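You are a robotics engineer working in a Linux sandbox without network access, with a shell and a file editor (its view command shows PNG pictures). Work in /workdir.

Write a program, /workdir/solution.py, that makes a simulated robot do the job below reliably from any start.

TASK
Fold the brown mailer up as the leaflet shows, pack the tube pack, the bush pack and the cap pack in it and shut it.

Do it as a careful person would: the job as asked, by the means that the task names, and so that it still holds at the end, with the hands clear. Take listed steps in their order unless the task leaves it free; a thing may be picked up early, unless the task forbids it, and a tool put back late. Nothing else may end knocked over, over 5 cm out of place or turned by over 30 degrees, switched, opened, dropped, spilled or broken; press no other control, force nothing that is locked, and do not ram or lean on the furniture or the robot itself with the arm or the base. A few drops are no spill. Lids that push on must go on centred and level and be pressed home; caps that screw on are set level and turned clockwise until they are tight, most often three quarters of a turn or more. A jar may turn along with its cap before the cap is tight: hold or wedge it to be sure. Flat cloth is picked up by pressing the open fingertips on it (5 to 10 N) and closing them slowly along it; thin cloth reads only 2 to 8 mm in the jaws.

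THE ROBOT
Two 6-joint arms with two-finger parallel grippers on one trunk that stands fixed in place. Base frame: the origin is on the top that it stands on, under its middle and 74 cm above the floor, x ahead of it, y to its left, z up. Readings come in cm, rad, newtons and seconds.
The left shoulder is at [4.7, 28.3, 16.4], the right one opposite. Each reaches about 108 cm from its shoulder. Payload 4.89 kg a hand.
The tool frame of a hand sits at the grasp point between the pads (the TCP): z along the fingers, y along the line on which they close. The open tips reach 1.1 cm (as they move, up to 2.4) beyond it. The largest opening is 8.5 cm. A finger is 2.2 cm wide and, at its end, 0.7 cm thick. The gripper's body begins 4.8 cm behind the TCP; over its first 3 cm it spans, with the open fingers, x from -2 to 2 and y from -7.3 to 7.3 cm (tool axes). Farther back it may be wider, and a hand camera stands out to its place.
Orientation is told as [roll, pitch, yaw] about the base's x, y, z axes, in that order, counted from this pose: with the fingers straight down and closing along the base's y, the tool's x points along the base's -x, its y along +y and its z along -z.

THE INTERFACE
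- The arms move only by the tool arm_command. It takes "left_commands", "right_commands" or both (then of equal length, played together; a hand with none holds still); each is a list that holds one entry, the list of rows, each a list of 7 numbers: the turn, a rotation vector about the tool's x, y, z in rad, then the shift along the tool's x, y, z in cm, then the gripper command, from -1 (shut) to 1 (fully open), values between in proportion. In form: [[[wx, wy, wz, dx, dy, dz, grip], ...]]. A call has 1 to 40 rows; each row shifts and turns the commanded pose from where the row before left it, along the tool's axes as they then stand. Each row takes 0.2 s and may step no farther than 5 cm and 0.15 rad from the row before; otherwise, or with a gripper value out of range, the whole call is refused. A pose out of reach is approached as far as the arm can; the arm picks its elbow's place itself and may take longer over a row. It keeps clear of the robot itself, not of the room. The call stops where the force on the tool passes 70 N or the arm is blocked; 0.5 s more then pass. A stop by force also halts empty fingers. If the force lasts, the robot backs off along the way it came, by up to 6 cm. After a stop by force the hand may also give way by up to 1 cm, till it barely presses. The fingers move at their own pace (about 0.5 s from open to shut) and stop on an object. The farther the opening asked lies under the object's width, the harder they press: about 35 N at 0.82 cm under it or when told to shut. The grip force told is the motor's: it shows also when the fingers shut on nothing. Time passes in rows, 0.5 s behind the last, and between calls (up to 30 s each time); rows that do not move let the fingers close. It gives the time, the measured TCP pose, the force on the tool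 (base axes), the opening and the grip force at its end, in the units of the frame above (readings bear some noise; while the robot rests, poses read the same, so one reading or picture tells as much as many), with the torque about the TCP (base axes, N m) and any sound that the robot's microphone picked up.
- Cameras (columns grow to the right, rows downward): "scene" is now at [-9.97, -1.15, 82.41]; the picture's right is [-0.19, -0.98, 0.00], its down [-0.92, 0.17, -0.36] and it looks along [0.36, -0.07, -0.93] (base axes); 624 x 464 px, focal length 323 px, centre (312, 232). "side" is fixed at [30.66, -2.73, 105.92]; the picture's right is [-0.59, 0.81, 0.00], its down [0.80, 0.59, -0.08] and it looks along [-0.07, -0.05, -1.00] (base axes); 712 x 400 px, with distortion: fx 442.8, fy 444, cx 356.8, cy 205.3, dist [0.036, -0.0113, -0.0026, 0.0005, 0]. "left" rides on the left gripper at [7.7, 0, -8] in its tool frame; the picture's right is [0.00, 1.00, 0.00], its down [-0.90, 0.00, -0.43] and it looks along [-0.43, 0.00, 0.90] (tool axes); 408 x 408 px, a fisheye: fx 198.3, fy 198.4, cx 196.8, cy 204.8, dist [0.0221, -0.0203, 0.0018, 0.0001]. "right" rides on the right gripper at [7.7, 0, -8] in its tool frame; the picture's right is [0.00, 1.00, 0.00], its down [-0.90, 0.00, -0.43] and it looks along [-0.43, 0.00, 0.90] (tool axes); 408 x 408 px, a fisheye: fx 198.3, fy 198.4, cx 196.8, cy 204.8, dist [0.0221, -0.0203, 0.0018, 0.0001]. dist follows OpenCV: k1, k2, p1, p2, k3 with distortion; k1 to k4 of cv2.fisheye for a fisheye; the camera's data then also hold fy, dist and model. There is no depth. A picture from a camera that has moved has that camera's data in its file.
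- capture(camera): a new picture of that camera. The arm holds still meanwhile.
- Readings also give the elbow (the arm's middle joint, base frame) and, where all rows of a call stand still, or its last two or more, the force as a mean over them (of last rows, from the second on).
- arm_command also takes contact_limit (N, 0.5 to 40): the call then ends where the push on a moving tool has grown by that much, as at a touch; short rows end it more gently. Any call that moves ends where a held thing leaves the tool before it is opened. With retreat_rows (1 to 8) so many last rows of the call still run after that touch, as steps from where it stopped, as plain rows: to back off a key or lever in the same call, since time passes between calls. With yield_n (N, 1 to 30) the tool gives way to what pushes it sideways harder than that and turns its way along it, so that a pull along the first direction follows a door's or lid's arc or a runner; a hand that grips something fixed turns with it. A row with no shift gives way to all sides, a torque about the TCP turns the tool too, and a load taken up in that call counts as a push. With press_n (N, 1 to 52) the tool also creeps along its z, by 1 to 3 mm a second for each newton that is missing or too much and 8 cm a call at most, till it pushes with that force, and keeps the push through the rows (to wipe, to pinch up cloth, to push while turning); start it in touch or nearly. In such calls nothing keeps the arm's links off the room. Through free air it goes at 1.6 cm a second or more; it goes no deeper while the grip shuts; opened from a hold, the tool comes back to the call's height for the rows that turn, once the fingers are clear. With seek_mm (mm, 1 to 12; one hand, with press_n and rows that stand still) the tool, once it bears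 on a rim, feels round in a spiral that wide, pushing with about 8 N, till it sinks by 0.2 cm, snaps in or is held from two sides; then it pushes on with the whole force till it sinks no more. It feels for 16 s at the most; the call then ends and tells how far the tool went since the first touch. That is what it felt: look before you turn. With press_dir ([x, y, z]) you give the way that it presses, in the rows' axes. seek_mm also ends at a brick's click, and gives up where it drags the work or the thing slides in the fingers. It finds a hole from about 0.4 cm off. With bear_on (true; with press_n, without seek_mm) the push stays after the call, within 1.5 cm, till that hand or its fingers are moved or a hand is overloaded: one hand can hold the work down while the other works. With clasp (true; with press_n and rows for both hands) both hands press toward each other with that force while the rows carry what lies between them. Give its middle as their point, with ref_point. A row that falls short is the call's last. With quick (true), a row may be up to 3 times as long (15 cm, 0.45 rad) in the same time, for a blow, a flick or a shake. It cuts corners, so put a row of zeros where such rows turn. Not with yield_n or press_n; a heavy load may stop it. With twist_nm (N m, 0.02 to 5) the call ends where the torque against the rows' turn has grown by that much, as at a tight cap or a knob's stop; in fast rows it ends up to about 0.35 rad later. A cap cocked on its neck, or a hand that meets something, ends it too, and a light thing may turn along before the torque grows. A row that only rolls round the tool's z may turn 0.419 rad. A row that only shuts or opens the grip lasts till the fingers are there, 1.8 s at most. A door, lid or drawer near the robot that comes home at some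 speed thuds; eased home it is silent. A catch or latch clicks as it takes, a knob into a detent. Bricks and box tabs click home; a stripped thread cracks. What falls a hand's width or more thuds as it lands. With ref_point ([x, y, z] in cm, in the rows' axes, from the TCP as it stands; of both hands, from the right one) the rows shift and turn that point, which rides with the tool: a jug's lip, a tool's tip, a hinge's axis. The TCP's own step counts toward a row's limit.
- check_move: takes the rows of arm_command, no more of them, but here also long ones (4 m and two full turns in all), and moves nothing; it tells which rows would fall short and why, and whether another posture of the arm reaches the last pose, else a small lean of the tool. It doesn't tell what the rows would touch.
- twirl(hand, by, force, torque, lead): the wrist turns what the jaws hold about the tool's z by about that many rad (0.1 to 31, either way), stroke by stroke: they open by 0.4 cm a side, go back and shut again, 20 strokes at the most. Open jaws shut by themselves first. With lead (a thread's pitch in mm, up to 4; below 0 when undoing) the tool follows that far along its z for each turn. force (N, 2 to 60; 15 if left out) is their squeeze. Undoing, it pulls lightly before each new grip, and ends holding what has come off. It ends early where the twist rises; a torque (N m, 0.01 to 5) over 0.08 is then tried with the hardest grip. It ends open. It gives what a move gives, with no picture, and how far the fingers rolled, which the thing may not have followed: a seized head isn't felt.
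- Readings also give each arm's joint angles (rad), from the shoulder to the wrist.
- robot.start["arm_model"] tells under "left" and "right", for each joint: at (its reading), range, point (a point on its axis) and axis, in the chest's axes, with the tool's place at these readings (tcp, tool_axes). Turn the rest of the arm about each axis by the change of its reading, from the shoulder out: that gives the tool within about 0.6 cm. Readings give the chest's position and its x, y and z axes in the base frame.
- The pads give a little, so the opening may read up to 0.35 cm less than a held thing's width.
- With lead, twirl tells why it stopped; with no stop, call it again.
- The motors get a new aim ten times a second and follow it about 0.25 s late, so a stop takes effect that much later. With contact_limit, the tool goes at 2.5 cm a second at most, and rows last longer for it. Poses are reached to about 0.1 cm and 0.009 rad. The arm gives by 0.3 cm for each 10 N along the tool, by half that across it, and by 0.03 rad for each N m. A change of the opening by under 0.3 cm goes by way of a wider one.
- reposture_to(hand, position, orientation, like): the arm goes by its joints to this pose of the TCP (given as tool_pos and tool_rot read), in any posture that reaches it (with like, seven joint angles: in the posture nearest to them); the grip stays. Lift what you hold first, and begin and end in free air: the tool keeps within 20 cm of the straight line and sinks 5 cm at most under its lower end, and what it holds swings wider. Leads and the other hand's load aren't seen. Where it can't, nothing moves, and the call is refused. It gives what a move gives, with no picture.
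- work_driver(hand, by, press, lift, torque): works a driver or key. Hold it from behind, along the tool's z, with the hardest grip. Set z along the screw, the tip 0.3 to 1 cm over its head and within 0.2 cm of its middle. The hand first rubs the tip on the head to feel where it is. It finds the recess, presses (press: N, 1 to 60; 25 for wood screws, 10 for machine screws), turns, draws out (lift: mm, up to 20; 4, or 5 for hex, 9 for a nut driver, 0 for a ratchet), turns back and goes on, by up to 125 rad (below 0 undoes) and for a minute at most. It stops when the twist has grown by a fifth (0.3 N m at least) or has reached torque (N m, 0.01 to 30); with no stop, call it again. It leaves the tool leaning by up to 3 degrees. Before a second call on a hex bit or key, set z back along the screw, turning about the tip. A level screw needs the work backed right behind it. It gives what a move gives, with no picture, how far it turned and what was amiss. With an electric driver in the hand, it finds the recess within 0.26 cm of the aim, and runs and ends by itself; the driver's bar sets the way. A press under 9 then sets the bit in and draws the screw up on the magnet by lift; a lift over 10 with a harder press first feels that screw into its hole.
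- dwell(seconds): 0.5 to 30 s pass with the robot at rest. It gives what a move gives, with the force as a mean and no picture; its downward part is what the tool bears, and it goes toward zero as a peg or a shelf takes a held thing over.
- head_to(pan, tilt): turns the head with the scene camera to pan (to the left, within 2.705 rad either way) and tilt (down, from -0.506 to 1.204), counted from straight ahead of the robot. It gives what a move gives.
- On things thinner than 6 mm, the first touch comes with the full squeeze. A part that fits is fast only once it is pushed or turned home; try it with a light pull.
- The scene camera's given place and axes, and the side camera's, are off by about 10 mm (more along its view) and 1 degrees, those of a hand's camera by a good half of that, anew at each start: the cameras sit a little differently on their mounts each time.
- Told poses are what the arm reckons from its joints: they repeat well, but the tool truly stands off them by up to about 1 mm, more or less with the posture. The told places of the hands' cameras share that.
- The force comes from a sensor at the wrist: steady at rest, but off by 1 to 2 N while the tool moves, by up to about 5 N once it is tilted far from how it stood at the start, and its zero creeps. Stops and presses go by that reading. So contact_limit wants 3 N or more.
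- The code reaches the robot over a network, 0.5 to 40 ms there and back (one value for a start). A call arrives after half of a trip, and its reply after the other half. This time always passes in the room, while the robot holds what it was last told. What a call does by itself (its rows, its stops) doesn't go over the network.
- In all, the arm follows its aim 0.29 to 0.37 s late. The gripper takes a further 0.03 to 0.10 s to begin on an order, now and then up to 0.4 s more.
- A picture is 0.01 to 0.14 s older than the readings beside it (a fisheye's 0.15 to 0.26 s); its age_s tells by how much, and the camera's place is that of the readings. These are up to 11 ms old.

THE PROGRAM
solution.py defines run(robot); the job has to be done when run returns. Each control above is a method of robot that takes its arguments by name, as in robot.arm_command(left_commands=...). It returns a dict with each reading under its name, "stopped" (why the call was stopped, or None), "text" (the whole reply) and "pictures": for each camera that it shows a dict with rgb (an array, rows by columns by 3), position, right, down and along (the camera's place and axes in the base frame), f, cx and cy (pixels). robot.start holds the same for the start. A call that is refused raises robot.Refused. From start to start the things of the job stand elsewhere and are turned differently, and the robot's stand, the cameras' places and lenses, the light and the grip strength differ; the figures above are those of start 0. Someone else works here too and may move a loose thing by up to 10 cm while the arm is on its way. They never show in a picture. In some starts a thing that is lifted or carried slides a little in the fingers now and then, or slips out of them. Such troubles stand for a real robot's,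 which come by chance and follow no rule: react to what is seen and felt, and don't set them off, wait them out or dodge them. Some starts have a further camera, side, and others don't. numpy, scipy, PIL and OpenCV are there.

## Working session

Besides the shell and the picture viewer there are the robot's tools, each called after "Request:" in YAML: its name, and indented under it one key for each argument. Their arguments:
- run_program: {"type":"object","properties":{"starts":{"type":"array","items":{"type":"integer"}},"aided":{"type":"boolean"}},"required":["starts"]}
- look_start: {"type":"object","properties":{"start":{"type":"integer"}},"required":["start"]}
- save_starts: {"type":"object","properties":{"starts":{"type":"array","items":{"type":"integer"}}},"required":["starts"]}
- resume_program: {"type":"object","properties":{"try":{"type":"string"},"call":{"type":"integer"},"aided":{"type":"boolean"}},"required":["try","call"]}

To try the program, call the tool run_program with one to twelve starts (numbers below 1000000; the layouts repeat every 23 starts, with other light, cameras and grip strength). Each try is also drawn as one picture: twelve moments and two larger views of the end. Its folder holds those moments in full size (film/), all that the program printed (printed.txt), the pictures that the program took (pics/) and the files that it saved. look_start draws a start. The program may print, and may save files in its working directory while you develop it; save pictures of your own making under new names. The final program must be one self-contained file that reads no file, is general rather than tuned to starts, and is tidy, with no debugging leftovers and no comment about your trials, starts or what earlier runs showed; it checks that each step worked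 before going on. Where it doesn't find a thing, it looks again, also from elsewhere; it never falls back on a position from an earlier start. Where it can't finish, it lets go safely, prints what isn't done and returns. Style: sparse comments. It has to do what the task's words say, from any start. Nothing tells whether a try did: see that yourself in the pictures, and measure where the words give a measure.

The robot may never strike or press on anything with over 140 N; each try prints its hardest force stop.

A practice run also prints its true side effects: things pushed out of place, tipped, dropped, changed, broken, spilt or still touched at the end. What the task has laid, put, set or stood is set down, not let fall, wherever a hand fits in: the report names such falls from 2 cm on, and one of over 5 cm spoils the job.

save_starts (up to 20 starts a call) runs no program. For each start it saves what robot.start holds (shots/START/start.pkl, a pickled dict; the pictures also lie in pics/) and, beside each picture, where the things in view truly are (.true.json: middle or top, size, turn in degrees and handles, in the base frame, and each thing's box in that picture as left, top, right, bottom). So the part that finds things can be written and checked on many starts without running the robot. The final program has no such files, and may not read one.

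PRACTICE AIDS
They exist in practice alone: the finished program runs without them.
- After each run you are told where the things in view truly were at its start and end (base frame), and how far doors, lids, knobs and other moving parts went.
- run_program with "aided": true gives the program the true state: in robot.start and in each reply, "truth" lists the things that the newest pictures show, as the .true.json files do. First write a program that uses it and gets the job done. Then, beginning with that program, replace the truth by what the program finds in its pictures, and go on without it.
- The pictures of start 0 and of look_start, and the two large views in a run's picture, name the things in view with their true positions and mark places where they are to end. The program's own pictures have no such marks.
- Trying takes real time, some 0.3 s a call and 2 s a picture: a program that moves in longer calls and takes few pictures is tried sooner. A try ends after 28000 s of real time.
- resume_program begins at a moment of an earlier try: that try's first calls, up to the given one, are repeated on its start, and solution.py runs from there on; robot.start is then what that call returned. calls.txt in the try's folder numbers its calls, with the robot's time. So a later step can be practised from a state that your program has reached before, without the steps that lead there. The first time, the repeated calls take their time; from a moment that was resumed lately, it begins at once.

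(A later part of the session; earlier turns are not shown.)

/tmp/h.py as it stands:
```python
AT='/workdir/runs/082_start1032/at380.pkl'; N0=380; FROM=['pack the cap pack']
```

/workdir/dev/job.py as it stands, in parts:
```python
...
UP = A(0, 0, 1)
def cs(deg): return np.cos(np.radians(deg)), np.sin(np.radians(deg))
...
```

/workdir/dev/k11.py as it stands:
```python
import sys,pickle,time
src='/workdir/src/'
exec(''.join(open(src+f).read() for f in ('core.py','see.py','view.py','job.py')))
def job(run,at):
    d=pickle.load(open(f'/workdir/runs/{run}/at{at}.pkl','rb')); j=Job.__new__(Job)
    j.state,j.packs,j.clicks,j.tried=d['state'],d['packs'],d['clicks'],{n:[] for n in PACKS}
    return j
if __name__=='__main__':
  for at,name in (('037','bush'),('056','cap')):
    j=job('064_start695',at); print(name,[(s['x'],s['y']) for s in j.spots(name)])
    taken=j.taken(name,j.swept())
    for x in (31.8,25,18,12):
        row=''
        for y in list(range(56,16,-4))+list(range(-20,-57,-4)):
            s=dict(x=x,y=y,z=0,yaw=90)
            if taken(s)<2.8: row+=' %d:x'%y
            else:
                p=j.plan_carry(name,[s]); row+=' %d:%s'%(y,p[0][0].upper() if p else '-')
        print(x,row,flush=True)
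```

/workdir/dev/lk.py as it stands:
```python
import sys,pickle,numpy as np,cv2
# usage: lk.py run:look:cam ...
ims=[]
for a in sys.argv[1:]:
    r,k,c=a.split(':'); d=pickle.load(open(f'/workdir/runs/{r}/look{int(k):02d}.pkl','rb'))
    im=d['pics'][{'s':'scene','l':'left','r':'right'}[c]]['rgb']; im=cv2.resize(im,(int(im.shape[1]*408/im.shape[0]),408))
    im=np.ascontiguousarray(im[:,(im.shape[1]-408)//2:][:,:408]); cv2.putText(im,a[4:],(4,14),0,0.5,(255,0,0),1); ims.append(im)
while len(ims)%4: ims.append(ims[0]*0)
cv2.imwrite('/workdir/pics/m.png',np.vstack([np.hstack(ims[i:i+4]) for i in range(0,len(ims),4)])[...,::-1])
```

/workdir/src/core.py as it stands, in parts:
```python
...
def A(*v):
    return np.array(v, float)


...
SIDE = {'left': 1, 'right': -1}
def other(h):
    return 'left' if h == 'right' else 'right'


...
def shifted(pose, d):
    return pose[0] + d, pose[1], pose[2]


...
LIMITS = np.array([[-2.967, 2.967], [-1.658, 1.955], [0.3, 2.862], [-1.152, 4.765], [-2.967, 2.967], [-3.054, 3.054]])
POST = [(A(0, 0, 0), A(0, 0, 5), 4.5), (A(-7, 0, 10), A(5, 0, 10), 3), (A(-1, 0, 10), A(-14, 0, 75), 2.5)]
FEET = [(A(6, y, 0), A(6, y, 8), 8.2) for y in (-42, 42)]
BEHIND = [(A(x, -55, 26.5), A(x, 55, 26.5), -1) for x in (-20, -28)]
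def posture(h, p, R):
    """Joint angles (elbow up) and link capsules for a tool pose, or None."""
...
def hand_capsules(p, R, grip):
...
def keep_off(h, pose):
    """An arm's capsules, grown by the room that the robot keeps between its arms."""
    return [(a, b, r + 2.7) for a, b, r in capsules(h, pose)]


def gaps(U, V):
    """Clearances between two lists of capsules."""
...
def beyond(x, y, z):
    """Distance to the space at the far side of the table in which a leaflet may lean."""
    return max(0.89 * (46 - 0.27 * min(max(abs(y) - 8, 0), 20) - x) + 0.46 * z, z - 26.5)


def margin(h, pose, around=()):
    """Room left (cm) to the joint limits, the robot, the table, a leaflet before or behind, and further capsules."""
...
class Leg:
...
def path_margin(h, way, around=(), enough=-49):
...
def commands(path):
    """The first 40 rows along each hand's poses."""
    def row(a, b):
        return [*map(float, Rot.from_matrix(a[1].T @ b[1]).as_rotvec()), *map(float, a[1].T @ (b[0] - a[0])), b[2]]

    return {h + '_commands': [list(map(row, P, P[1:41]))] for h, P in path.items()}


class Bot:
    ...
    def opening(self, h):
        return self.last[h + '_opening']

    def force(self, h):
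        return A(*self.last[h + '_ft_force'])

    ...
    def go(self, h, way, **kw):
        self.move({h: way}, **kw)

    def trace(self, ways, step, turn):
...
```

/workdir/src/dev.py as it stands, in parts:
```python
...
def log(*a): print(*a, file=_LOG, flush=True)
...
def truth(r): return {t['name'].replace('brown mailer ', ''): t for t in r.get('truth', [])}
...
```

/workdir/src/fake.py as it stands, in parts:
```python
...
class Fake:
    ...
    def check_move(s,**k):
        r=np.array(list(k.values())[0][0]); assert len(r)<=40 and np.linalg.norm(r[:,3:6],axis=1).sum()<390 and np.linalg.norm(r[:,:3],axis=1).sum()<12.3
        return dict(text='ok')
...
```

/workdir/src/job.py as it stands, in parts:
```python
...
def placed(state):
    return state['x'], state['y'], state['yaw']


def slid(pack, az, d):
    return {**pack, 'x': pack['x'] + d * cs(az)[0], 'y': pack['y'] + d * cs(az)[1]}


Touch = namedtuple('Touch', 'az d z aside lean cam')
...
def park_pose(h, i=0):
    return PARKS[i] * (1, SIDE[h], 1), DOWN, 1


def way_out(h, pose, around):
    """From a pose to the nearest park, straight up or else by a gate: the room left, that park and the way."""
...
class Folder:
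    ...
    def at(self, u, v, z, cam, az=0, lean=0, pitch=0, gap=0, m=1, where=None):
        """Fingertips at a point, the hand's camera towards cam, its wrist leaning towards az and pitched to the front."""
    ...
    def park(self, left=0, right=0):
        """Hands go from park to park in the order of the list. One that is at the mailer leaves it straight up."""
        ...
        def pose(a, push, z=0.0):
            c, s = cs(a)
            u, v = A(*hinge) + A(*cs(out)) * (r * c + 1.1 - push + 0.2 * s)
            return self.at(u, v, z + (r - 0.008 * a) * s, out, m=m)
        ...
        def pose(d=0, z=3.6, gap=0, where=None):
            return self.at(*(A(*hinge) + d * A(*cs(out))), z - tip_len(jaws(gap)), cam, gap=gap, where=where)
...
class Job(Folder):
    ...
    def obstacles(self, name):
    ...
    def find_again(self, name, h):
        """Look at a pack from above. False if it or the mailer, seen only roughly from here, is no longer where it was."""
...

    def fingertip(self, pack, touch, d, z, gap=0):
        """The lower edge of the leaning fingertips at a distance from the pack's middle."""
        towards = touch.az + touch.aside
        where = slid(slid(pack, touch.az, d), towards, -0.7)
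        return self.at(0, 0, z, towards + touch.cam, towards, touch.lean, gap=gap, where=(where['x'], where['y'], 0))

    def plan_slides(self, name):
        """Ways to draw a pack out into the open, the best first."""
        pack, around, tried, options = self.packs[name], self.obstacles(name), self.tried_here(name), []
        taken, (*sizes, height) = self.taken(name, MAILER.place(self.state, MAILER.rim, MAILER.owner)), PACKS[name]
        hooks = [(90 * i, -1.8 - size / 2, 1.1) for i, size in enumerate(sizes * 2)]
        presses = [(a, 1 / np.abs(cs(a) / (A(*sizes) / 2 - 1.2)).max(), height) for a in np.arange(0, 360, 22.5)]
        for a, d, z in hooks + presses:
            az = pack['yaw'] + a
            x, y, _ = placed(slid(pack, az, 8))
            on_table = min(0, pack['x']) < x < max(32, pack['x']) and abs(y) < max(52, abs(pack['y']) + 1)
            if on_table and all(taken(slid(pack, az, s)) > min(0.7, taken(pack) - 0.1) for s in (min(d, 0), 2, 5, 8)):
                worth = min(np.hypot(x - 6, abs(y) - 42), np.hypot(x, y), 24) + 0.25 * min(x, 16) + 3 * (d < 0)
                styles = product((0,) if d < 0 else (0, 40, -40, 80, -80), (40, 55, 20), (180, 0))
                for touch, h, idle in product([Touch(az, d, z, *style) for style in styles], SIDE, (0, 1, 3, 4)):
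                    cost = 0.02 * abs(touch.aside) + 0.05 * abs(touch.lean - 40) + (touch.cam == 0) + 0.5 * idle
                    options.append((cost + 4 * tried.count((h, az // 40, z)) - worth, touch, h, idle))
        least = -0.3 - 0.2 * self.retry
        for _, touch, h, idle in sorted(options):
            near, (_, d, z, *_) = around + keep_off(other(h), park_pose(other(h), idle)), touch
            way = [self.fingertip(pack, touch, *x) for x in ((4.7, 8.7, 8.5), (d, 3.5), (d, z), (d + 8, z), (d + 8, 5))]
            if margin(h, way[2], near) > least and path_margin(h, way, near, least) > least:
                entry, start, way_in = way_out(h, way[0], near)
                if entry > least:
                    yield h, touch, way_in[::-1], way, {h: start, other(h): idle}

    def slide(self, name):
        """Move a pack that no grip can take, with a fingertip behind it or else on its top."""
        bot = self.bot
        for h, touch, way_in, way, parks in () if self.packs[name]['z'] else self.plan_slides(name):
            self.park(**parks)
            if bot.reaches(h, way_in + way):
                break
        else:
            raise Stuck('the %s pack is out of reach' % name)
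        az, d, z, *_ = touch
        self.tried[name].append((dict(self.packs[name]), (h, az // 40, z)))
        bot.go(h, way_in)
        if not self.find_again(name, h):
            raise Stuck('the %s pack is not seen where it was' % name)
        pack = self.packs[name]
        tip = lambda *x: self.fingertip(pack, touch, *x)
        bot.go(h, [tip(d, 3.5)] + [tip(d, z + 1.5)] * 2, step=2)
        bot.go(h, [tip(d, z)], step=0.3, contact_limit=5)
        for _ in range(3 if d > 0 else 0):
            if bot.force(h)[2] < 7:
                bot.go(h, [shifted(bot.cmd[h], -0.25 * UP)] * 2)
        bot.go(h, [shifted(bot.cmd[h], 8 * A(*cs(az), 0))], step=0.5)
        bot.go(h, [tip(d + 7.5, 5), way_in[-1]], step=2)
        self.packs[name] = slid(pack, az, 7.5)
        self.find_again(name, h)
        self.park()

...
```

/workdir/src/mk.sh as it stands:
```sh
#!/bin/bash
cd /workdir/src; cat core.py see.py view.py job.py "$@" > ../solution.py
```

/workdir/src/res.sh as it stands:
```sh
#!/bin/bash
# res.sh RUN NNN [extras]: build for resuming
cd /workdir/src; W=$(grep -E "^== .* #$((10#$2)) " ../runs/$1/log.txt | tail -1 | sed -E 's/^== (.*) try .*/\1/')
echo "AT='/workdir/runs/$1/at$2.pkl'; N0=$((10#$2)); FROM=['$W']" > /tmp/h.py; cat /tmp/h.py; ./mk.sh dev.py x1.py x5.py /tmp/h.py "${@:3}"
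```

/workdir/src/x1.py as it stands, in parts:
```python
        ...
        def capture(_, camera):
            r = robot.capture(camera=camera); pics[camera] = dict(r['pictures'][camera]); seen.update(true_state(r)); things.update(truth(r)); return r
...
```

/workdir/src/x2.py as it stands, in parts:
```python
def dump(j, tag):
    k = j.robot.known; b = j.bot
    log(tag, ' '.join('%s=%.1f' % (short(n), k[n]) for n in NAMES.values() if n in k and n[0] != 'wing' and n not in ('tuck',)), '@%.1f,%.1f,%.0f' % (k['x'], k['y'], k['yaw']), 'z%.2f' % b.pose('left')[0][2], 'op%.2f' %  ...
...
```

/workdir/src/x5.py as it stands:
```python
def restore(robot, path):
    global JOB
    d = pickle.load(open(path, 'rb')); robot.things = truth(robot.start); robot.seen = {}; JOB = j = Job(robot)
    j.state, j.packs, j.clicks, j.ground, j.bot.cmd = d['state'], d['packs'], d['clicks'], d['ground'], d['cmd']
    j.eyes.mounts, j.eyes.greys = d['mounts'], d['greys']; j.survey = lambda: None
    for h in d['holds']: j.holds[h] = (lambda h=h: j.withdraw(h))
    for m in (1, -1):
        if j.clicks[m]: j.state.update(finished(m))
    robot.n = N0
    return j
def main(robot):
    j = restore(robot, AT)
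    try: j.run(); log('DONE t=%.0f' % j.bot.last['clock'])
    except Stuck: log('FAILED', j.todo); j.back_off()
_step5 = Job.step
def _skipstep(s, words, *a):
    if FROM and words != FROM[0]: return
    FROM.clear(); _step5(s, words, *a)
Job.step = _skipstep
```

```bash
cd /workdir; grep -E '^#(39[0-9]|40[0-1]) ' runs/083_start1032/log.txt; sed -n '389,401p' runs/083_start1032/calls.txt; ls runs/083_start1032/film runs/083_start1032/pics | head -50; grep -n -A14 "slide" runs/079_start1020/log.txt | head -50
```

```text
#393 look 1 q0.86 err -0.03,0.10,-0.5   
#394 slide+16 r e0.8,0.8,0.7 F17,21,14 BA=84   
#395 slide+17 r F-1,3,-6   
#396 slide+20 r e0.0,0.1,0.2 F-2,1,-3   
#397 slide+20 r e0.0,0.2,0.3 F-3,1,3   
#398 slide+20 r e0.1,0.2,0.6 F-5,1,13   
#399 slide+21 r   
#400 slide+22 r F-2,1,-2   
389 663.8 s arm_command
390 664.8 s dwell
391 664.8 s capture
392 664.9 s capture
393 665.0 s capture
394 667.0 s arm_command
395 668.8 s arm_command
396 669.9 s arm_command
397 671.0 s arm_command
398 672.0 s arm_command
399 676.0 s arm_command
400 677.9 s arm_command
401 678.9 s dwell
runs/083_start1032/film:
00_112s.png
01_140s.png
02_174s.png
03_214s.png
04_255s.png
05_305s.png
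06_382s.png
07_451s.png
08_528s.png
09_616s.png
10_665s.png
11_687s.png

runs/083_start1032/pics:
426_right.json
426_right.png
431_scene.json
431_scene.png
432_left.json
432_left.png
433_right.json
433_right.png
438_scene.json
438_scene.png
439_left.json
439_left.png
440_right.json
440_right.png
449_scene.json
449_scene.png
450_left.json
450_left.png
451_right.json
451_right.png
454_scene.json
454_scene.png
455_left.json
455_left.png
456_right.json
456_right.png
20:#27 slide+11 l   
21-#31 look 4 q0.85 err -0.04,-0.05,0.6   
22-   find cap 4 5.6,31.9,152 err 0.10,0.00,0.5 z0.9
23:#32 slide+16 l   
24-   STOP stopped in row 4 (left hand): the arm was blocked (hand on something outside); the command
25:#33 slide+17 l F2,-3,-0   
26:#34 slide+20 l F1,-2,7   
27:#35 slide+21 l e-0.1,0.2,0.3 F-4,1,8 @29.9,-0.5,91   
28:#36 slide+22 l   
29-#40 look 5 q0.84 err -0.08,-0.05,0.6   
30-   find cap 5 6.7,26.7,148 err 0.00,0.06,-0.5 z0.9
31-   find cap 5 6.8,26.8,148 err 0.10,0.16,-0.5 z0.9
32-#41 park+7 l r   
33-#45 look 6 q0.84 err -0.02,0.03,0.2   
34-== pack cap try 1 #45 t=639
35-   plan cap 7,27,148 left c270 t30 a0 goal[31.8, 30.0, 270.0] r0 [0, 0] gate[4.0, 23.0] 1.0s
36-#46 park+7 l r   
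37-#48 carry+7 l   
38-#52 look 7 q0.85 err -0.09,-0.02,0.4   
39-   find cap 7 6.7,26.7,150 err 0.00,0.06,1.0 z0.9
40-#53 carry+20 l   
41-#54 carry+21 l   
42-#55 carry+25 l op6.49   
```

```bash
cd /workdir; python3 dev/lk.py 083_start1032:1:r 083_start1032:1:s 083_start1032:2:r 083_start1032:1:l; python3 - <<'E'
import cv2,numpy as np
a=cv2.imread('/workdir/pics/m.png'); b=cv2.imread('/workdir/runs/083_start1032/film/10_665s.png'); print(b.shape)
b=cv2.resize(b,(a.shape[1]//2,int(b.shape[0]*a.shape[1]/2/b.shape[1])))
c=cv2.resize(a[:,:408],(b.shape[0],b.shape[0])); row=np.zeros((b.shape[0],a.shape[1],3),np.uint8); row[:,:b.shape[1]]=b; row[:,b.shape[1]:b.shape[1]+c.shape[1]]=c[:,:a.shape[1]-b.shape[1]]
cv2.imwrite('/workdir/pics/m.png',np.vstack([a,row]))
E
```

```text
(400, 640, 3)
```

View /workdir/pics/m.png

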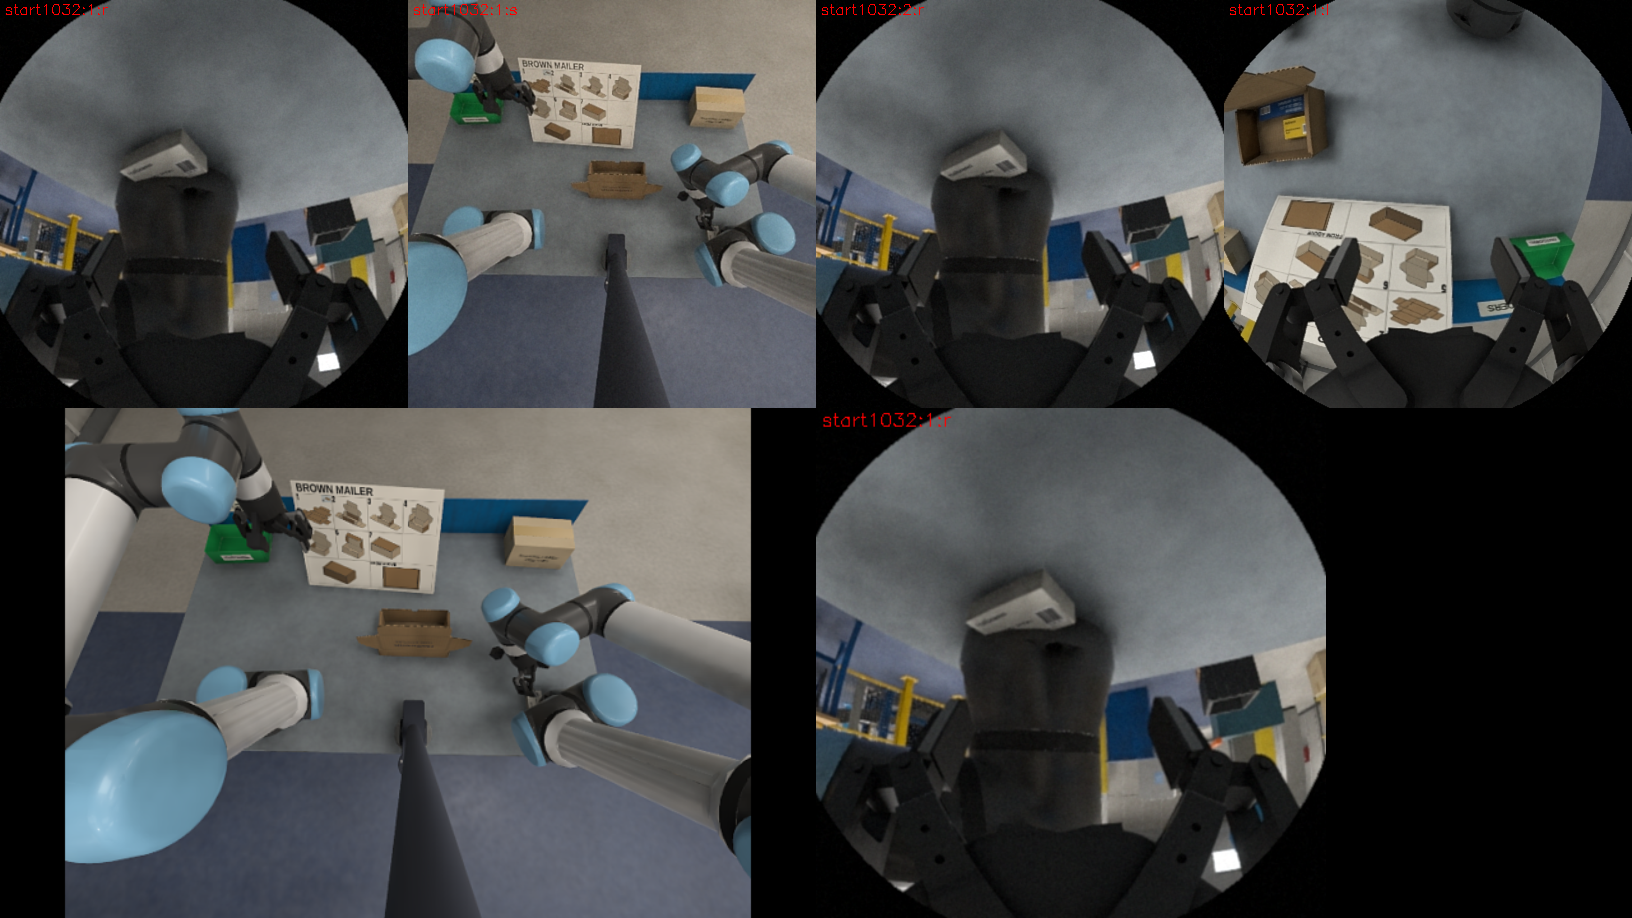

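```bash
cd /workdir/src; sed -i 's/(h, az \/\/ 40, z)/(h, z, az \/\/ 40)/g' job.py; grep -n "az // 40" job.py | cut -c1-140; cat > x11.py <<'E'
def main(robot):
    j = restore(robot, AT); bot = j.bot; name = 'cap'; j.retry = 1
    h, touch, way_in, way, parks = next(j.plan_slides(name)); log(h, touch, parks)
    j.park(**parks); bot.go(h, way_in); j.find_again(name, h); pack = j.packs[name]; az, d, z, *_ = touch
    tip = lambda *x: j.fingertip(pack, touch, *x)
    def say(t):
        r = robot.capture(camera=h); c = truth(r).get('cap pack')
        log(t, np.round(bot.pose(h)[0], 2), np.round(bot.pose(h)[0] - bot.cmd[h][0], 2), np.round(bot.force(h), 1), np.round(bot.last[h + '_ft_torque'], 2), round(bot.opening(h), 2), c and (c['centre'], c['yaw']), np.round(bot.last[h + '_joint angles'], 2))
    bot.go(h, [tip(d + 2, 7)] * 4); say('shut')
    for zz in (6, 5, 4, 3.5, 3.2, 2.9, 2.6, 2.4, 2.2, 2.0, 1.8):
        bot.go(h, [tip(d, zz)] * 2, step=0.5); say(zz)
        if bot.force(h)[2] > 5: break
    for i in range(8):
        bot.go(h, [shifted(bot.cmd[h], 0.6 * A(*cs(az), 0))] * 2, step=0.3); say('pull')
    bot.go(h, [shifted(bot.cmd[h], 3 * UP), way_in[-1]], step=2); say('end')
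E
./res.sh 082_start1032 380 x11.py
```

```text
790:                    options.append((cost + 4 * tried.count((h, z, az // 40)) - worth, touch, h, idle))
810:        self.tried[name].append((dict(self.packs[name]), (h, z, az // 40)))
AT='/workdir/runs/082_start1032/at380.pkl'; N0=380; FROM=['pack the cap pack']
```

Request:
resume_program:
  try: "082_start1032"
  call: 380
  aided: true

```text
start 1032: the program ran to its end; ended at 660 s after 11 calls; force stops 0; side effects: none; picture: runs/084_start1032/film.png
truly, at the start (base frame, cm): brown mailer middle [14.5, 8.3, 0.2], turned -81.0 degrees; tube pack middle [27.1, 36.3, 0.9], turned 84.0 degrees; brown mailer inside top [14.9, 8.4, 0.3], turned -81.0 degrees; bush pack middle [29.8, -13.9, 0.9], turned 74.0 degrees; cap pack middle [14.6, -28.3, 0.9], turned 18.0 degrees; leaflet middle [57.0, 14.0, 13.3], turned -94.0 degrees; supply carton middle [63.5, -41.0, 5.0], turned -94.0 degrees; brown mailer tuck flap middle [41.0, 12.7, 0.2], turned to -0.0 degrees (shut 90.0, open 0.0); brown mailer left lid wing middle [30.6, 22.8, 0.2], turned to 0.0 degrees (shut 90.0, open 0.0); brown mailer lid middle [32.4, 11.3, 0.2], turned to -0.0 degrees (shut 90.0, open 0.0); bench bin middle [63.5, 61.0, 3.0], turned -87.0 degrees; brown mailer right lid wing middle [34.4, -0.1, 0.2], turned to 0.0 degrees (shut 90.0, open 0.0)
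truly, at the end (base frame, cm): brown mailer middle [29.5, 0.1, 0.2], turned 89.0 degrees; tube pack middle [25.4, 0.1, 1.2], turned -91.0 degrees; brown mailer inside top [29.1, 0.1, 0.3], turned 89.0 degrees; bush pack middle [30.3, 4.3, 1.2], turned 90.0 degrees; cap pack middle [9.6, -34.5, 0.9], turned 1.0 degrees; brown mailer left lid wing middle [22.2, -11.4, 12.4], turned to 0.2 degrees (shut 90.0, open 0.0); brown mailer left back ear middle [25.7, -9.9, 3.5], turned to 89.5 degrees (shut 90.0, open 0.0); brown mailer left wall top middle [29.3, -9.9, 6.7], turned to 88.3 degrees (shut 90.0, open 0.0); brown mailer left outer wall middle [29.3, -10.3, 3.4], turned to 89.5 degrees (shut 90.0, open 0.0); brown mailer left inner wall middle [29.3, -9.6, 3.5], turned to 91.1 degrees (shut 90.0, open 0.0); brown mailer right lid wing middle [22.5, 11.8, 12.4], turned to 0.7 degrees (shut 90.0, open 0.0); brown mailer left front ear middle [32.9, -10.0, 3.5], turned to 89.6 degrees (shut 90.0, open 0.0); brown mailer right wall top middle [29.6, 10.1, 6.7], turned to 83.1 degrees (shut 90.0, open 0.0); leaflet middle [57.0, 14.0, 13.3], turned -94.0 degrees; brown mailer lid middle [22.3, 0.2, 12.3], turned to 0.0 degrees (shut 90.0, open 0.0); brown mailer right outer wall middle [29.6, 10.4, 3.4], turned to 89.6 degrees (shut 90.0, open 0.0)
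truly, parts that move: brown mailer tuck flap turns from 90 (shut) to 0 (open) degrees: -0 at the start, -0 to 1 on the way, 1 at the end; brown mailer left lid wing turns from 90 (shut) to 0 (open) degrees: 0 at the start, 0 to 0.2 on the way, 0.2 at the end; brown mailer lid turns from 90 (shut) to 0 (open) degrees: -0 at the start, -0 to -0 on the way, 0 at the end; brown mailer right lid wing turns from 90 (shut) to 0 (open) degrees: 0 at the start, 0 to 0.7 on the way, 0.7 at the end; brown mailer right wall top turns from 90 (shut) to 0 (open) degrees: 83.1 at the start, 83.1 to 83.1 on the way, 83.1 at the end; brown mailer front wall turns from 90 (shut) to 0 (open) degrees: 83.8 at the start, 83.8 to 83.8 on the way, 83.8 at the end; brown mailer right front ear turns from 90 (shut) to 0 (open) degrees: 89.5 at the start, 89.5 to 89.5 on the way, 89.5 at the end; brown mailer right inner wall turns from 90 (shut) to 0 (open) degrees: 96.2 at the start, 96.2 to 96.2 on the way, 96.2 at the end
```

```bash
cd /workdir; grep -v -E '^#|MARGIN' runs/084_start1032/log.txt | cut -c1-230 | head -60
```

```text
right Touch(az=np.float64(21.0), d=np.float64(2.273023620614027), z=1.7, aside=40, lean=40, cam=0) {'right': 0, 'left': 0}
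   find cap 0 9.8,-34.5,3 err 0.20,0.00,2.0 z0.9
shut [ 14.21 -32.2    8.91] [0.01 0.03 0.07] [-1.7  0.8 -2.4] [-0.23 -0.11  0.25] 0.0 ([9.6, -34.5, 0.9], 1.0) [ 0.48 -0.36  0.    2.56  1.58  1.93  2.68]
6 [ 14.01 -32.3    8.79] [0. 0. 0.] [-1.6  0.8 -2.6] [-0.24 -0.08  0.23] 0.0 ([9.6, -34.5, 0.9], 1.0) [ 0.48 -0.37  0.    2.57  1.58  1.93  2.68]
   STUCK the right hand fell short of its aim
  File "solution.py", line 1795, in main
    bot.go(h, [tip(d, zz)] * 2, step=0.5); say(zz)
    ~~~~~~^^^^^^^^^^^^^^^^^^^^^^^^^^^^^^^
  File "solution.py", line 228, in go
    self.move({h: way}, **kw)
    ~~~~~~~~~^^^^^^^^^^^^^^^^
  File "solution.py", line 255, in move
    raise Stuck('the %s hand fell short of its aim' % h)
<run_path>.Stuck: the right hand fell short of its aim

real 20
```

```bash
cd /workdir; cat > dev/k27.py <<'E'
exec(open('/workdir/dev/k11.py').read().rsplit("if __name__",1)[0])
def terms(h,pose,around=()):
    arm = posture(h, *pose[:2])
    if arm is None: return 'none'
    q, c = arm[0], arm[1] + hand_capsules(*pose)
    own = gaps(c[5:], c[:5])
    far = min(beyond(*p) - r for a, b, r in c[4:] for p in (a, b))
    fingers = [(p, p, 3) for p in pose[0] + A((0, -5.3, -1.2), (0, 5.3, -1.2)) @ pose[1].T] + c[12::2]
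    L=np.minimum(q - LIMITS[:, 0], LIMITS[:, 1] - q)
    T={'lim%d'%L.argmin():20 * L.min() - 0.6, 'sing':20 * (min(q[4], np.pi - q[4]) - 0.3),'wrist':own[:3, :3].min() - 4.3, 'hand%d_%d'%np.unravel_index(own[3:,:3].argmin(),own[3:,:3].shape):own[3:, :3].min() - 3.7,'fore':own[3:, 4].min() - 3,'far': max(far, 0.15 * far),
       'around':gaps(c, POST + BEHIND + list(around)).min() - 1,'feet':gaps(fingers, FEET).min(),'table':min(min(a[2], b[2]) - r for a, b, r in c[4:11]) - 0.5}
    k=min(T,key=T.get); return '%s %.1f'%(k,T[k])
if __name__=='__main__':
  j=job('082_start1032','380'); name='cap'; around=j.obstacles(name); p=j.packs[name]
  for a in (0,22.5,45,90):
    d=1 / np.abs(cs(a) / (A(6.6,4.2) / 2 - 1.2)).max()
    for to,lean,cam,h in product((20,40,60,80),(40,55,65),(180,0),SIDE):
        t=Touch(p['yaw']+a,d,1.7,to-a,lean,cam); near=keep_off(other(h),park_pose(other(h),4))+around
        way=[j.fingertip(p,t,*x) for x in ((4.7, 8.7, 8.5), (d, 3.5), (d, 1.7), (d + 8, 1.7), (d + 8, 5))]
        if min(margin(h,w,near) for w in way[2:3])>-0.3: print(a,to,lean,cam,h,[terms(h,w,near) for w in way])
E
python3 dev/k27.py
```

```text
0 40 65 180 right ['hand6_1 0.3', 'hand4_0 -0.8', 'hand4_0 -0.3', 'table 2.6', 'hand6_0 5.0']
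22.5 40 40 0 right ['hand3_1 -1.2', 'hand6_0 -0.5', 'hand6_0 -0.0', 'table 3.5', 'lim5 3.7']
22.5 40 55 180 right ['hand5_1 0.5', 'hand4_0 -0.3', 'hand4_0 0.2', 'table 4.2', 'around 4.9']
22.5 40 55 0 right ['hand3_1 0.5', 'hand6_0 -0.3', 'table -0.2', 'table -0.2', 'lim5 1.6']
22.5 40 65 180 right ['hand6_1 1.0', 'hand4_0 -0.2', 'hand4_0 0.4', 'table 2.6', 'around 4.7']
22.5 60 40 0 right ['hand3_1 -1.0', 'hand4_0 -0.5', 'hand4_0 0.0', 'around 1.8', 'around 2.8']
22.5 80 40 0 right ['hand3_1 -1.3', 'hand4_0 -0.6', 'feet -0.1', 'around -0.8', 'around 0.1']
22.5 80 55 180 right ['around -0.0', 'hand6_0 -0.3', 'around -0.1', 'around -4.9', 'around -3.7']
22.5 80 55 0 right ['around -0.0', 'hand4_0 -0.3', 'table -0.2', 'around -4.9', 'around -3.7']
45 40 65 180 right ['hand6_1 1.2', 'hand4_0 -0.7', 'hand4_0 -0.2', 'around 0.2', 'around 1.1']
45 80 55 180 right ['around -0.5', 'hand6_0 -0.8', 'hand6_0 -0.3', 'around -4.6', 'around -4.7']
45 80 55 0 right ['around -0.5', 'hand4_0 -0.8', 'hand4_0 -0.3', 'around -4.6', 'around -4.7']
45 80 65 180 right ['around -2.0', 'hand6_0 -0.7', 'hand6_0 -0.1', 'around -4.4', 'around -4.7']
```

```bash
cd /workdir; python3 - <<'E'
p='src/job.py'; s=open(p).read()
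a=s.index("    def fingertip(self"); b=s.index("    def plan_slides(self")
s=s[:a]+'''    def fingertip(self, pack, touch, d, up=0, gap=0):
        """The lower edge of the leaning fingertips, d from the pack's middle. They come down on its top at a slant."""
        towards = touch.az + touch.aside
        where = slid(slid(pack, touch.az, d), towards, 0.7 * up * (touch.d > 0) - 0.7)
        return self.at(0, 0, touch.z + up, towards + touch.cam, towards, touch.lean, gap=gap, where=(*placed(where)[:2], 0))

'''+s[b:]
s=s.replace("""/ 2 - 1.2)).max(), height) for a""","""/ 2 - 1.2)).max(), height + 0.4) for a""")
s=s.replace("""        least = -0.3 - 0.2 * self.retry
        for _, touch, h, idle in sorted(options):
            near, (_, d, z, *_) = around + keep_off(other(h), park_pose(other(h), idle)), touch
            way = [self.fingertip(pack, touch, *x) for x in ((4.7, 8.7, 8.5), (d, 3.5), (d, z), (d + 8, z), (d + 8, 5))]
            if margin(h, way[2], near) > least and path_margin(h, way, near, least) > least:
                entry, start, way_in = way_out(h, way[0], near)
                if entry > least:
""","""        for _, touch, h, idle in sorted(options):
            near, d = around + keep_off(other(h), park_pose(other(h), idle)), touch.d
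            stops = (4.7 if d < 0 else 1, 7, 8.5), (d, 2), (d, 0), (d + 8, 0), (d + 8, 3)
            way = [self.fingertip(pack, touch, *x) for x in stops]
            if margin(h, way[2], near) > -0.3 and path_margin(h, way[:1] + way, near, -0.3) > -0.3:
                entry, start, way_in = way_out(h, way[0], near)
                if entry > -0.3:
""")
s=s.replace("""        bot.go(h, [tip(d, 3.5)] + [tip(d, z + 1.5)] * 2, step=2)
        bot.go(h, [tip(d, z)], step=0.3, contact_limit=5)
""","""        bot.go(h, [(*bot.cmd[h][:2], -1)] * 3 + [tip(d, 2)] * 2, step=2)
        bot.go(h, [tip(d, 0)], step=0.3, contact_limit=5)
""")
s=s.replace("bot.go(h, [tip(d + 7.5, 5), way_in[-1]], step=2)","bot.go(h, [tip(d + 7.5, 3), way_in[-1]], step=2)")
s=s.replace("(40, 55, 20), (180, 0))","(40, 55, 65, 20), (180, 0))").replace("(0, 40, -40, 80, -80)","(0, 20, -20, 45, -45, 80, -80)")
open(p,'w').write(s)
p='src/x11.py'; s=open(p).read()
s=s.replace("bot.go(h, [tip(d + 2, 7)] * 4)","bot.go(h, [(*bot.cmd[h][:2], -1)] * 3)").replace("(6, 5, 4, 3.5, 3.2, 2.9, 2.6, 2.4, 2.2, 2.0, 1.8)","(4, 2, 1, 0.6, 0.3, 0, -0.2, -0.4, -0.6)")
open(p,'w').write(s)
E
timeout 100 python3 dev/k26.py 1 0; cd src; ./res.sh 082_start1032 380 x11.py
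```

```text
(True, ' slide(r az43 d1.3 a0 l65 c180) carry(lS)') 1.4324696063995361
AT='/workdir/runs/082_start1032/at380.pkl'; N0=380; FROM=['pack the cap pack']
```

Request:
resume_program:
  try: "082_start1032"
  call: 380
  aided: true

```text
start 1032: the program ran to its end; ended at 661 s after 13 calls; force stops 0; side effects: none; picture: runs/085_start1032/film.png
truly, at the start (base frame, cm): brown mailer middle [14.5, 8.3, 0.2], turned -81.0 degrees; tube pack middle [27.1, 36.3, 0.9], turned 84.0 degrees; brown mailer inside top [14.9, 8.4, 0.3], turned -81.0 degrees; bush pack middle [29.8, -13.9, 0.9], turned 74.0 degrees; cap pack middle [14.6, -28.3, 0.9], turned 18.0 degrees; leaflet middle [57.0, 14.0, 13.3], turned -94.0 degrees; supply carton middle [63.5, -41.0, 5.0], turned -94.0 degrees; brown mailer tuck flap middle [41.0, 12.7, 0.2], turned to -0.0 degrees (shut 90.0, open 0.0); brown mailer left lid wing middle [30.6, 22.8, 0.2], turned to 0.0 degrees (shut 90.0, open 0.0); brown mailer lid middle [32.4, 11.3, 0.2], turned to -0.0 degrees (shut 90.0, open 0.0); bench bin middle [63.5, 61.0, 3.0], turned -87.0 degrees; brown mailer right lid wing middle [34.4, -0.1, 0.2], turned to 0.0 degrees (shut 90.0, open 0.0)
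truly, at the end (base frame, cm): brown mailer middle [29.5, 0.1, 0.2], turned 89.0 degrees; tube pack middle [25.4, 0.1, 1.2], turned -91.0 degrees; brown mailer inside top [29.1, 0.1, 0.3], turned 89.0 degrees; bush pack middle [30.3, 4.3, 1.2], turned 90.0 degrees; cap pack middle [9.6, -34.5, 0.9], turned 1.0 degrees; brown mailer left lid wing middle [22.2, -11.4, 12.4], turned to 0.2 degrees (shut 90.0, open 0.0); brown mailer left back ear middle [25.7, -9.9, 3.5], turned to 89.5 degrees (shut 90.0, open 0.0); brown mailer left outer wall middle [29.3, -10.3, 3.4], turned to 89.5 degrees (shut 90.0, open 0.0); brown mailer left wall top middle [29.3, -9.9, 6.7], turned to 88.3 degrees (shut 90.0, open 0.0); brown mailer left inner wall middle [29.3, -9.6, 3.5], turned to 91.1 degrees (shut 90.0, open 0.0); brown mailer left front ear middle [32.9, -10.0, 3.5], turned to 89.6 degrees (shut 90.0, open 0.0); brown mailer right lid wing middle [22.5, 11.8, 12.4], turned to 0.7 degrees (shut 90.0, open 0.0); brown mailer right wall top middle [29.6, 10.1, 6.7], turned to 83.1 degrees (shut 90.0, open 0.0); leaflet middle [57.0, 14.0, 13.3], turned -94.0 degrees; brown mailer back wall middle [23.2, 0.2, 3.4], turned to 84.3 degrees (shut 90.0, open 0.0); brown mailer lid middle [22.3, 0.2, 12.3], turned to 0.0 degrees (shut 90.0, open 0.0)
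truly, parts that move: brown mailer tuck flap turns from 90 (shut) to 0 (open) degrees: -0 at the start, -0 to 1 on the way, 1 at the end; brown mailer left lid wing turns from 90 (shut) to 0 (open) degrees: 0 at the start, 0 to 0.2 on the way, 0.2 at the end; brown mailer lid turns from 90 (shut) to 0 (open) degrees: -0 at the start, -0 to -0 on the way, 0 at the end; brown mailer right lid wing turns from 90 (shut) to 0 (open) degrees: 0 at the start, 0 to 0.7 on the way, 0.7 at the end; brown mailer right wall top turns from 90 (shut) to 0 (open) degrees: 83.1 at the start, 83.1 to 83.1 on the way, 83.1 at the end; brown mailer front wall turns from 90 (shut) to 0 (open) degrees: 83.8 at the start, 83.8 to 83.8 on the way, 83.8 at the end; brown mailer right front ear turns from 90 (shut) to 0 (open) degrees: 89.5 at the start, 89.5 to 89.5 on the way, 89.5 at the end; brown mailer right inner wall turns from 90 (shut) to 0 (open) degrees: 96.2 at the start, 96.2 to 96.2 on the way, 96.2 at the end
```

```bash
cd /workdir; grep -v -E '^#|MARGIN' runs/085_start1032/log.txt | cut -c1-230 | head -60
```

```text
right Touch(az=np.float64(43.5), d=np.float64(1.272792206135786), z=2.1, aside=0, lean=65, cam=180) {'right': 0, 'left': 0}
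   find cap 0 9.3,-34.2,-2 err -0.25,0.30,-2.5 z0.9
shut [ 14.   -30.31   9.57] [ 0.05 -0.18  0.01] [-1.6  3.  -3.1] [-0.42  0.21  0.55] 0.0 ([9.6, -34.5, 0.9], 1.0) [ 0.46  0.09  0.    2.35  1.32  1.84 -0.13]
4 [ 13.37 -30.55   7.17] [-0.   -0.17  0.06] [-1.4  3.1 -2.8] [-0.41  0.18  0.53] 0.0 ([9.6, -34.5, 0.9], 1.0) [ 0.46  0.14  0.    2.39  1.41  1.84 -0.13]
2 [ 12.9  -31.02   6.24] [0. 0. 0.] [-1.7  3.1 -3. ] [-0.42  0.2   0.57] 0.0 ([9.6, -34.5, 0.9], 1.0) [ 0.46  0.15  0.    2.42  1.45  1.85 -0.13]
   STUCK the right hand fell short of its aim
  File "solution.py", line 1795, in main
    bot.go(h, [tip(d, zz)] * 2, step=0.5); say(zz)
    ~~~~~~^^^^^^^^^^^^^^^^^^^^^^^^^^^^^^^
  File "solution.py", line 228, in go
    self.move({h: way}, **kw)
    ~~~~~~~~~^^^^^^^^^^^^^^^^
  File "solution.py", line 255, in move
    raise Stuck('the %s hand fell short of its aim' % h)
<run_path>.Stuck: the right hand fell short of its aim

real 25
```

```bash
cd /workdir/src; cat > x12.py <<'E'
def main(robot):
    j = restore(robot, AT); bot = j.bot; h = 'right'; out = []
    j.park(); first = j.at(0, 0, 6, 223, 43, 55, where=(6 + 18 * cs(50)[0], -42 + 18 * cs(50)[1], 0))
    bot.go(h, way_out(h, first, [])[2][::-1]); bot.go(h, [first] * 3)
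    for phi, aside, lean, cam in ((55, 0, 55, 180), (55, 0, 40, 180), (55, 0, 65, 180), (55, -30, 55, 180), (55, 0, 55, 90), (55, 0, 20, 180), (20, 0, 55, 180), (20, 0, 55, 90)):
        row = ''
        for z in (2.1, 3.5, 5, 7):
            lo, hi = 6.5, 16.0
            for _ in range(5):
                r = (lo + hi) / 2
                P = lambda r: j.at(0, 0, z, phi + aside + cam, phi + aside, lean, where=(6 + r * cs(phi)[0], -42 + r * cs(phi)[1], 0))
                t = robot.check_move(**commands(bot.trace({h: [P(17), P(r)]}, 15, 0.7)))['text']
                if 'fall short' in t: lo = r; why = t
                else: hi = r
            row += ' z%.1f r%.1f m%.1f |' % (z, hi, margin(h, P(hi))); out.append((h, P(hi), P(lo)))
        log(phi, aside, lean, cam, row, why[:200] if lean == 55 and not aside else '')
    pickle.dump(out, open('guard.pkl', 'wb'))
E
./res.sh 082_start1032 380 x12.py
```

```text
AT='/workdir/runs/082_start1032/at380.pkl'; N0=380; FROM=['pack the cap pack']
```

Request:
resume_program:
  try: "082_start1032"
  call: 380
  aided: true

```text
start 1032: the program ran to its end; ended at 656 s after 163 calls; force stops 0; side effects: none; picture: runs/086_start1032/film.png
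truly, at the start (base frame, cm): brown mailer middle [14.5, 8.3, 0.2], turned -81.0 degrees; tube pack middle [27.1, 36.3, 0.9], turned 84.0 degrees; brown mailer inside top [14.9, 8.4, 0.3], turned -81.0 degrees; bush pack middle [29.8, -13.9, 0.9], turned 74.0 degrees; cap pack middle [14.6, -28.3, 0.9], turned 18.0 degrees; leaflet middle [57.0, 14.0, 13.3], turned -94.0 degrees; supply carton middle [63.5, -41.0, 5.0], turned -94.0 degrees; brown mailer tuck flap middle [41.0, 12.7, 0.2], turned to -0.0 degrees (shut 90.0, open 0.0); brown mailer left lid wing middle [30.6, 22.8, 0.2], turned to 0.0 degrees (shut 90.0, open 0.0); brown mailer lid middle [32.4, 11.3, 0.2], turned to -0.0 degrees (shut 90.0, open 0.0); bench bin middle [63.5, 61.0, 3.0], turned -87.0 degrees; brown mailer right lid wing middle [34.4, -0.1, 0.2], turned to 0.0 degrees (shut 90.0, open 0.0)
truly, at the end (base frame, cm): brown mailer middle [29.5, 0.1, 0.2], turned 89.0 degrees; tube pack middle [25.4, 0.1, 1.2], turned -91.0 degrees; brown mailer inside top [29.1, 0.1, 0.3], turned 89.0 degrees; bush pack middle [30.3, 4.3, 1.2], turned 90.0 degrees; cap pack middle [9.6, -34.5, 0.9], turned 1.0 degrees; brown mailer left lid wing middle [22.2, -11.4, 12.4], turned to 0.2 degrees (shut 90.0, open 0.0); brown mailer left back ear middle [25.7, -9.9, 3.5], turned to 89.5 degrees (shut 90.0, open 0.0); brown mailer left wall top middle [29.3, -9.9, 6.7], turned to 88.3 degrees (shut 90.0, open 0.0); brown mailer left inner wall middle [29.3, -9.6, 3.5], turned to 91.1 degrees (shut 90.0, open 0.0); brown mailer left front ear middle [32.9, -10.0, 3.5], turned to 89.6 degrees (shut 90.0, open 0.0); brown mailer back wall middle [23.2, 0.2, 3.4], turned to 84.3 degrees (shut 90.0,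 open 0.0); brown mailer lid middle [22.3, 0.2, 12.3], turned to 0.0 degrees (shut 90.0, open 0.0); brown mailer right lid wing middle [22.5, 11.8, 12.4], turned to 0.7 degrees (shut 90.0, open 0.0); brown mailer tuck flap middle [21.5, 0.2, 20.9], turned to 1.0 degrees (shut 90.0, open 0.0); brown mailer right wall top middle [29.6, 10.1, 6.7], turned to 83.1 degrees (shut 90.0, open 0.0); brown mailer front wall middle [35.7, 0.0, 3.4], turned to 83.8 degrees (shut 90.0, open 0.0)
truly, parts that move: brown mailer tuck flap turns from 90 (shut) to 0 (open) degrees: -0 at the start, -0 to 1 on the way, 1 at the end; brown mailer left lid wing turns from 90 (shut) to 0 (open) degrees: 0 at the start, 0 to 0.2 on the way, 0.2 at the end; brown mailer lid turns from 90 (shut) to 0 (open) degrees: -0 at the start, -0 to -0 on the way, 0 at the end; brown mailer right lid wing turns from 90 (shut) to 0 (open) degrees: 0 at the start, 0 to 0.7 on the way, 0.7 at the end; brown mailer right wall top turns from 90 (shut) to 0 (open) degrees: 83.1 at the start, 83.1 to 83.1 on the way, 83.1 at the end; brown mailer front wall turns from 90 (shut) to 0 (open) degrees: 83.8 at the start, 83.8 to 83.8 on the way, 83.8 at the end; brown mailer right front ear turns from 90 (shut) to 0 (open) degrees: 89.5 at the start, 89.5 to 89.5 on the way, 89.5 at the end; brown mailer right inner wall turns from 90 (shut) to 0 (open) degrees: 96.2 at the start, 96.2 to 96.2 on the way, 96.2 at the end
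```

```bash
cd /workdir; grep -v -E '^#|MARGIN' runs/086_start1032/log.txt | cut -c1-330 | head -60
```

```text
55 0 55 180  z2.1 r10.4 m1.1 | z3.5 r11.0 m1.3 | z5.0 r11.0 m1.2 | z7.0 r10.7 m0.8 | right hand would fall short: row 2 (row 2: the arm would meet the robot's body; short by 0.4 cm and 0.0 rad; no clear posture reaches the last pose from here)
55 0 40 180  z2.1 r10.7 m-0.8 | z3.5 r11.0 m-0.4 | z5.0 r11.0 m-0.1 | z7.0 r11.0 m0.6 | 
55 0 65 180  z2.1 r10.1 m1.0 | z3.5 r10.7 m1.2 | z5.0 r10.7 m1.0 | z7.0 r10.4 m0.7 | 
55 -30 55 180  z2.1 r10.7 m1.0 | z3.5 r11.0 m1.1 | z5.0 r11.0 m0.9 | z7.0 r10.7 m0.6 | 
55 0 55 90  z2.1 r10.4 m-0.9 | z3.5 r10.4 m-0.8 | z5.0 r10.4 m-0.4 | z7.0 r10.4 m0.4 | right hand would fall short: row 4 (row 4: the arm would meet the robot's body; short by 0.6 cm and 0.0 rad; no clear posture reaches the last pose from here)
55 0 20 180  z2.1 r13.6 m-3.3 | z3.5 r13.6 m-3.2 | z5.0 r13.6 m-2.8 | z7.0 r13.6 m-2.0 | 
20 0 55 180  z2.1 r9.2 m-0.0 | z3.5 r9.5 m-0.1 | z5.0 r9.5 m-0.3 | z7.0 r9.2 m-0.6 | right hand would fall short: row 2 (row 2: the arm would meet the robot's body; short by 0.4 cm and 0.0 rad; no clear posture reaches the last pose from here)
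20 0 55 90  z2.1 r9.2 m-2.1 | z3.5 r9.5 m-1.6 | z5.0 r9.5 m-1.2 | z7.0 r9.5 m-0.5 | right hand would fall short: row 4 (row 4: the arm would meet the robot's body; short by 0.5 cm and 0.0 rad; no clear posture reaches the last pose from here; it does with the tool turned by [-0.175, 
real 41
```

```bash
cd /workdir/src; cat > x12.py <<'E'
def main(robot):
    j = restore(robot, AT); bot = j.bot; h = 'right'; out = []
    j.park(left=3); first = j.at(0, 0, 6, 200, 20, 55, where=(6 + 18 * cs(20)[0], -42 + 18 * cs(20)[1], 0))
    bot.go(h, way_out(h, first, [])[2][::-1]); bot.go(h, [first] * 3)
    for phi in (-110, -90, -70, -55, -45, -35, -20, 0, 20, 35, 45, 55, 70, 90, 110, 130):
        row = ''
        for z, lean in ((2.2, 60), (4, 60)):
            lo, hi = 6.5, 13.0
            P = lambda r, phi=phi, z=z: j.at(0, 0, z, phi + 180, phi, lean, where=(6 + r * cs(phi)[0], -42 + r * cs(phi)[1], 0))
            for _ in range(5):
                r = (lo + hi) / 2
                t = robot.check_move(**commands(bot.trace({h: [P(17, (phi + 20) / 2, 6), P(17, phi, 6), P(r)]}, 15, 0.7)))['text']
                if 'fall short' in t: lo = r; why = t
                else: hi = r
            row += ' z%.1f r%.1f (%.1f,%.1f) m%.1f |' % (z, hi, hi * cs(phi)[0], hi * cs(phi)[1], margin(h, P(hi))); out.append((h, P(hi), P(lo)))
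        log(phi, row, why[28:110])
    pickle.dump(out, open('guard.pkl', 'wb'))
E
./res.sh 082_start1032 380 x12.py
```

```text
AT='/workdir/runs/082_start1032/at380.pkl'; N0=380; FROM=['pack the cap pack']
```

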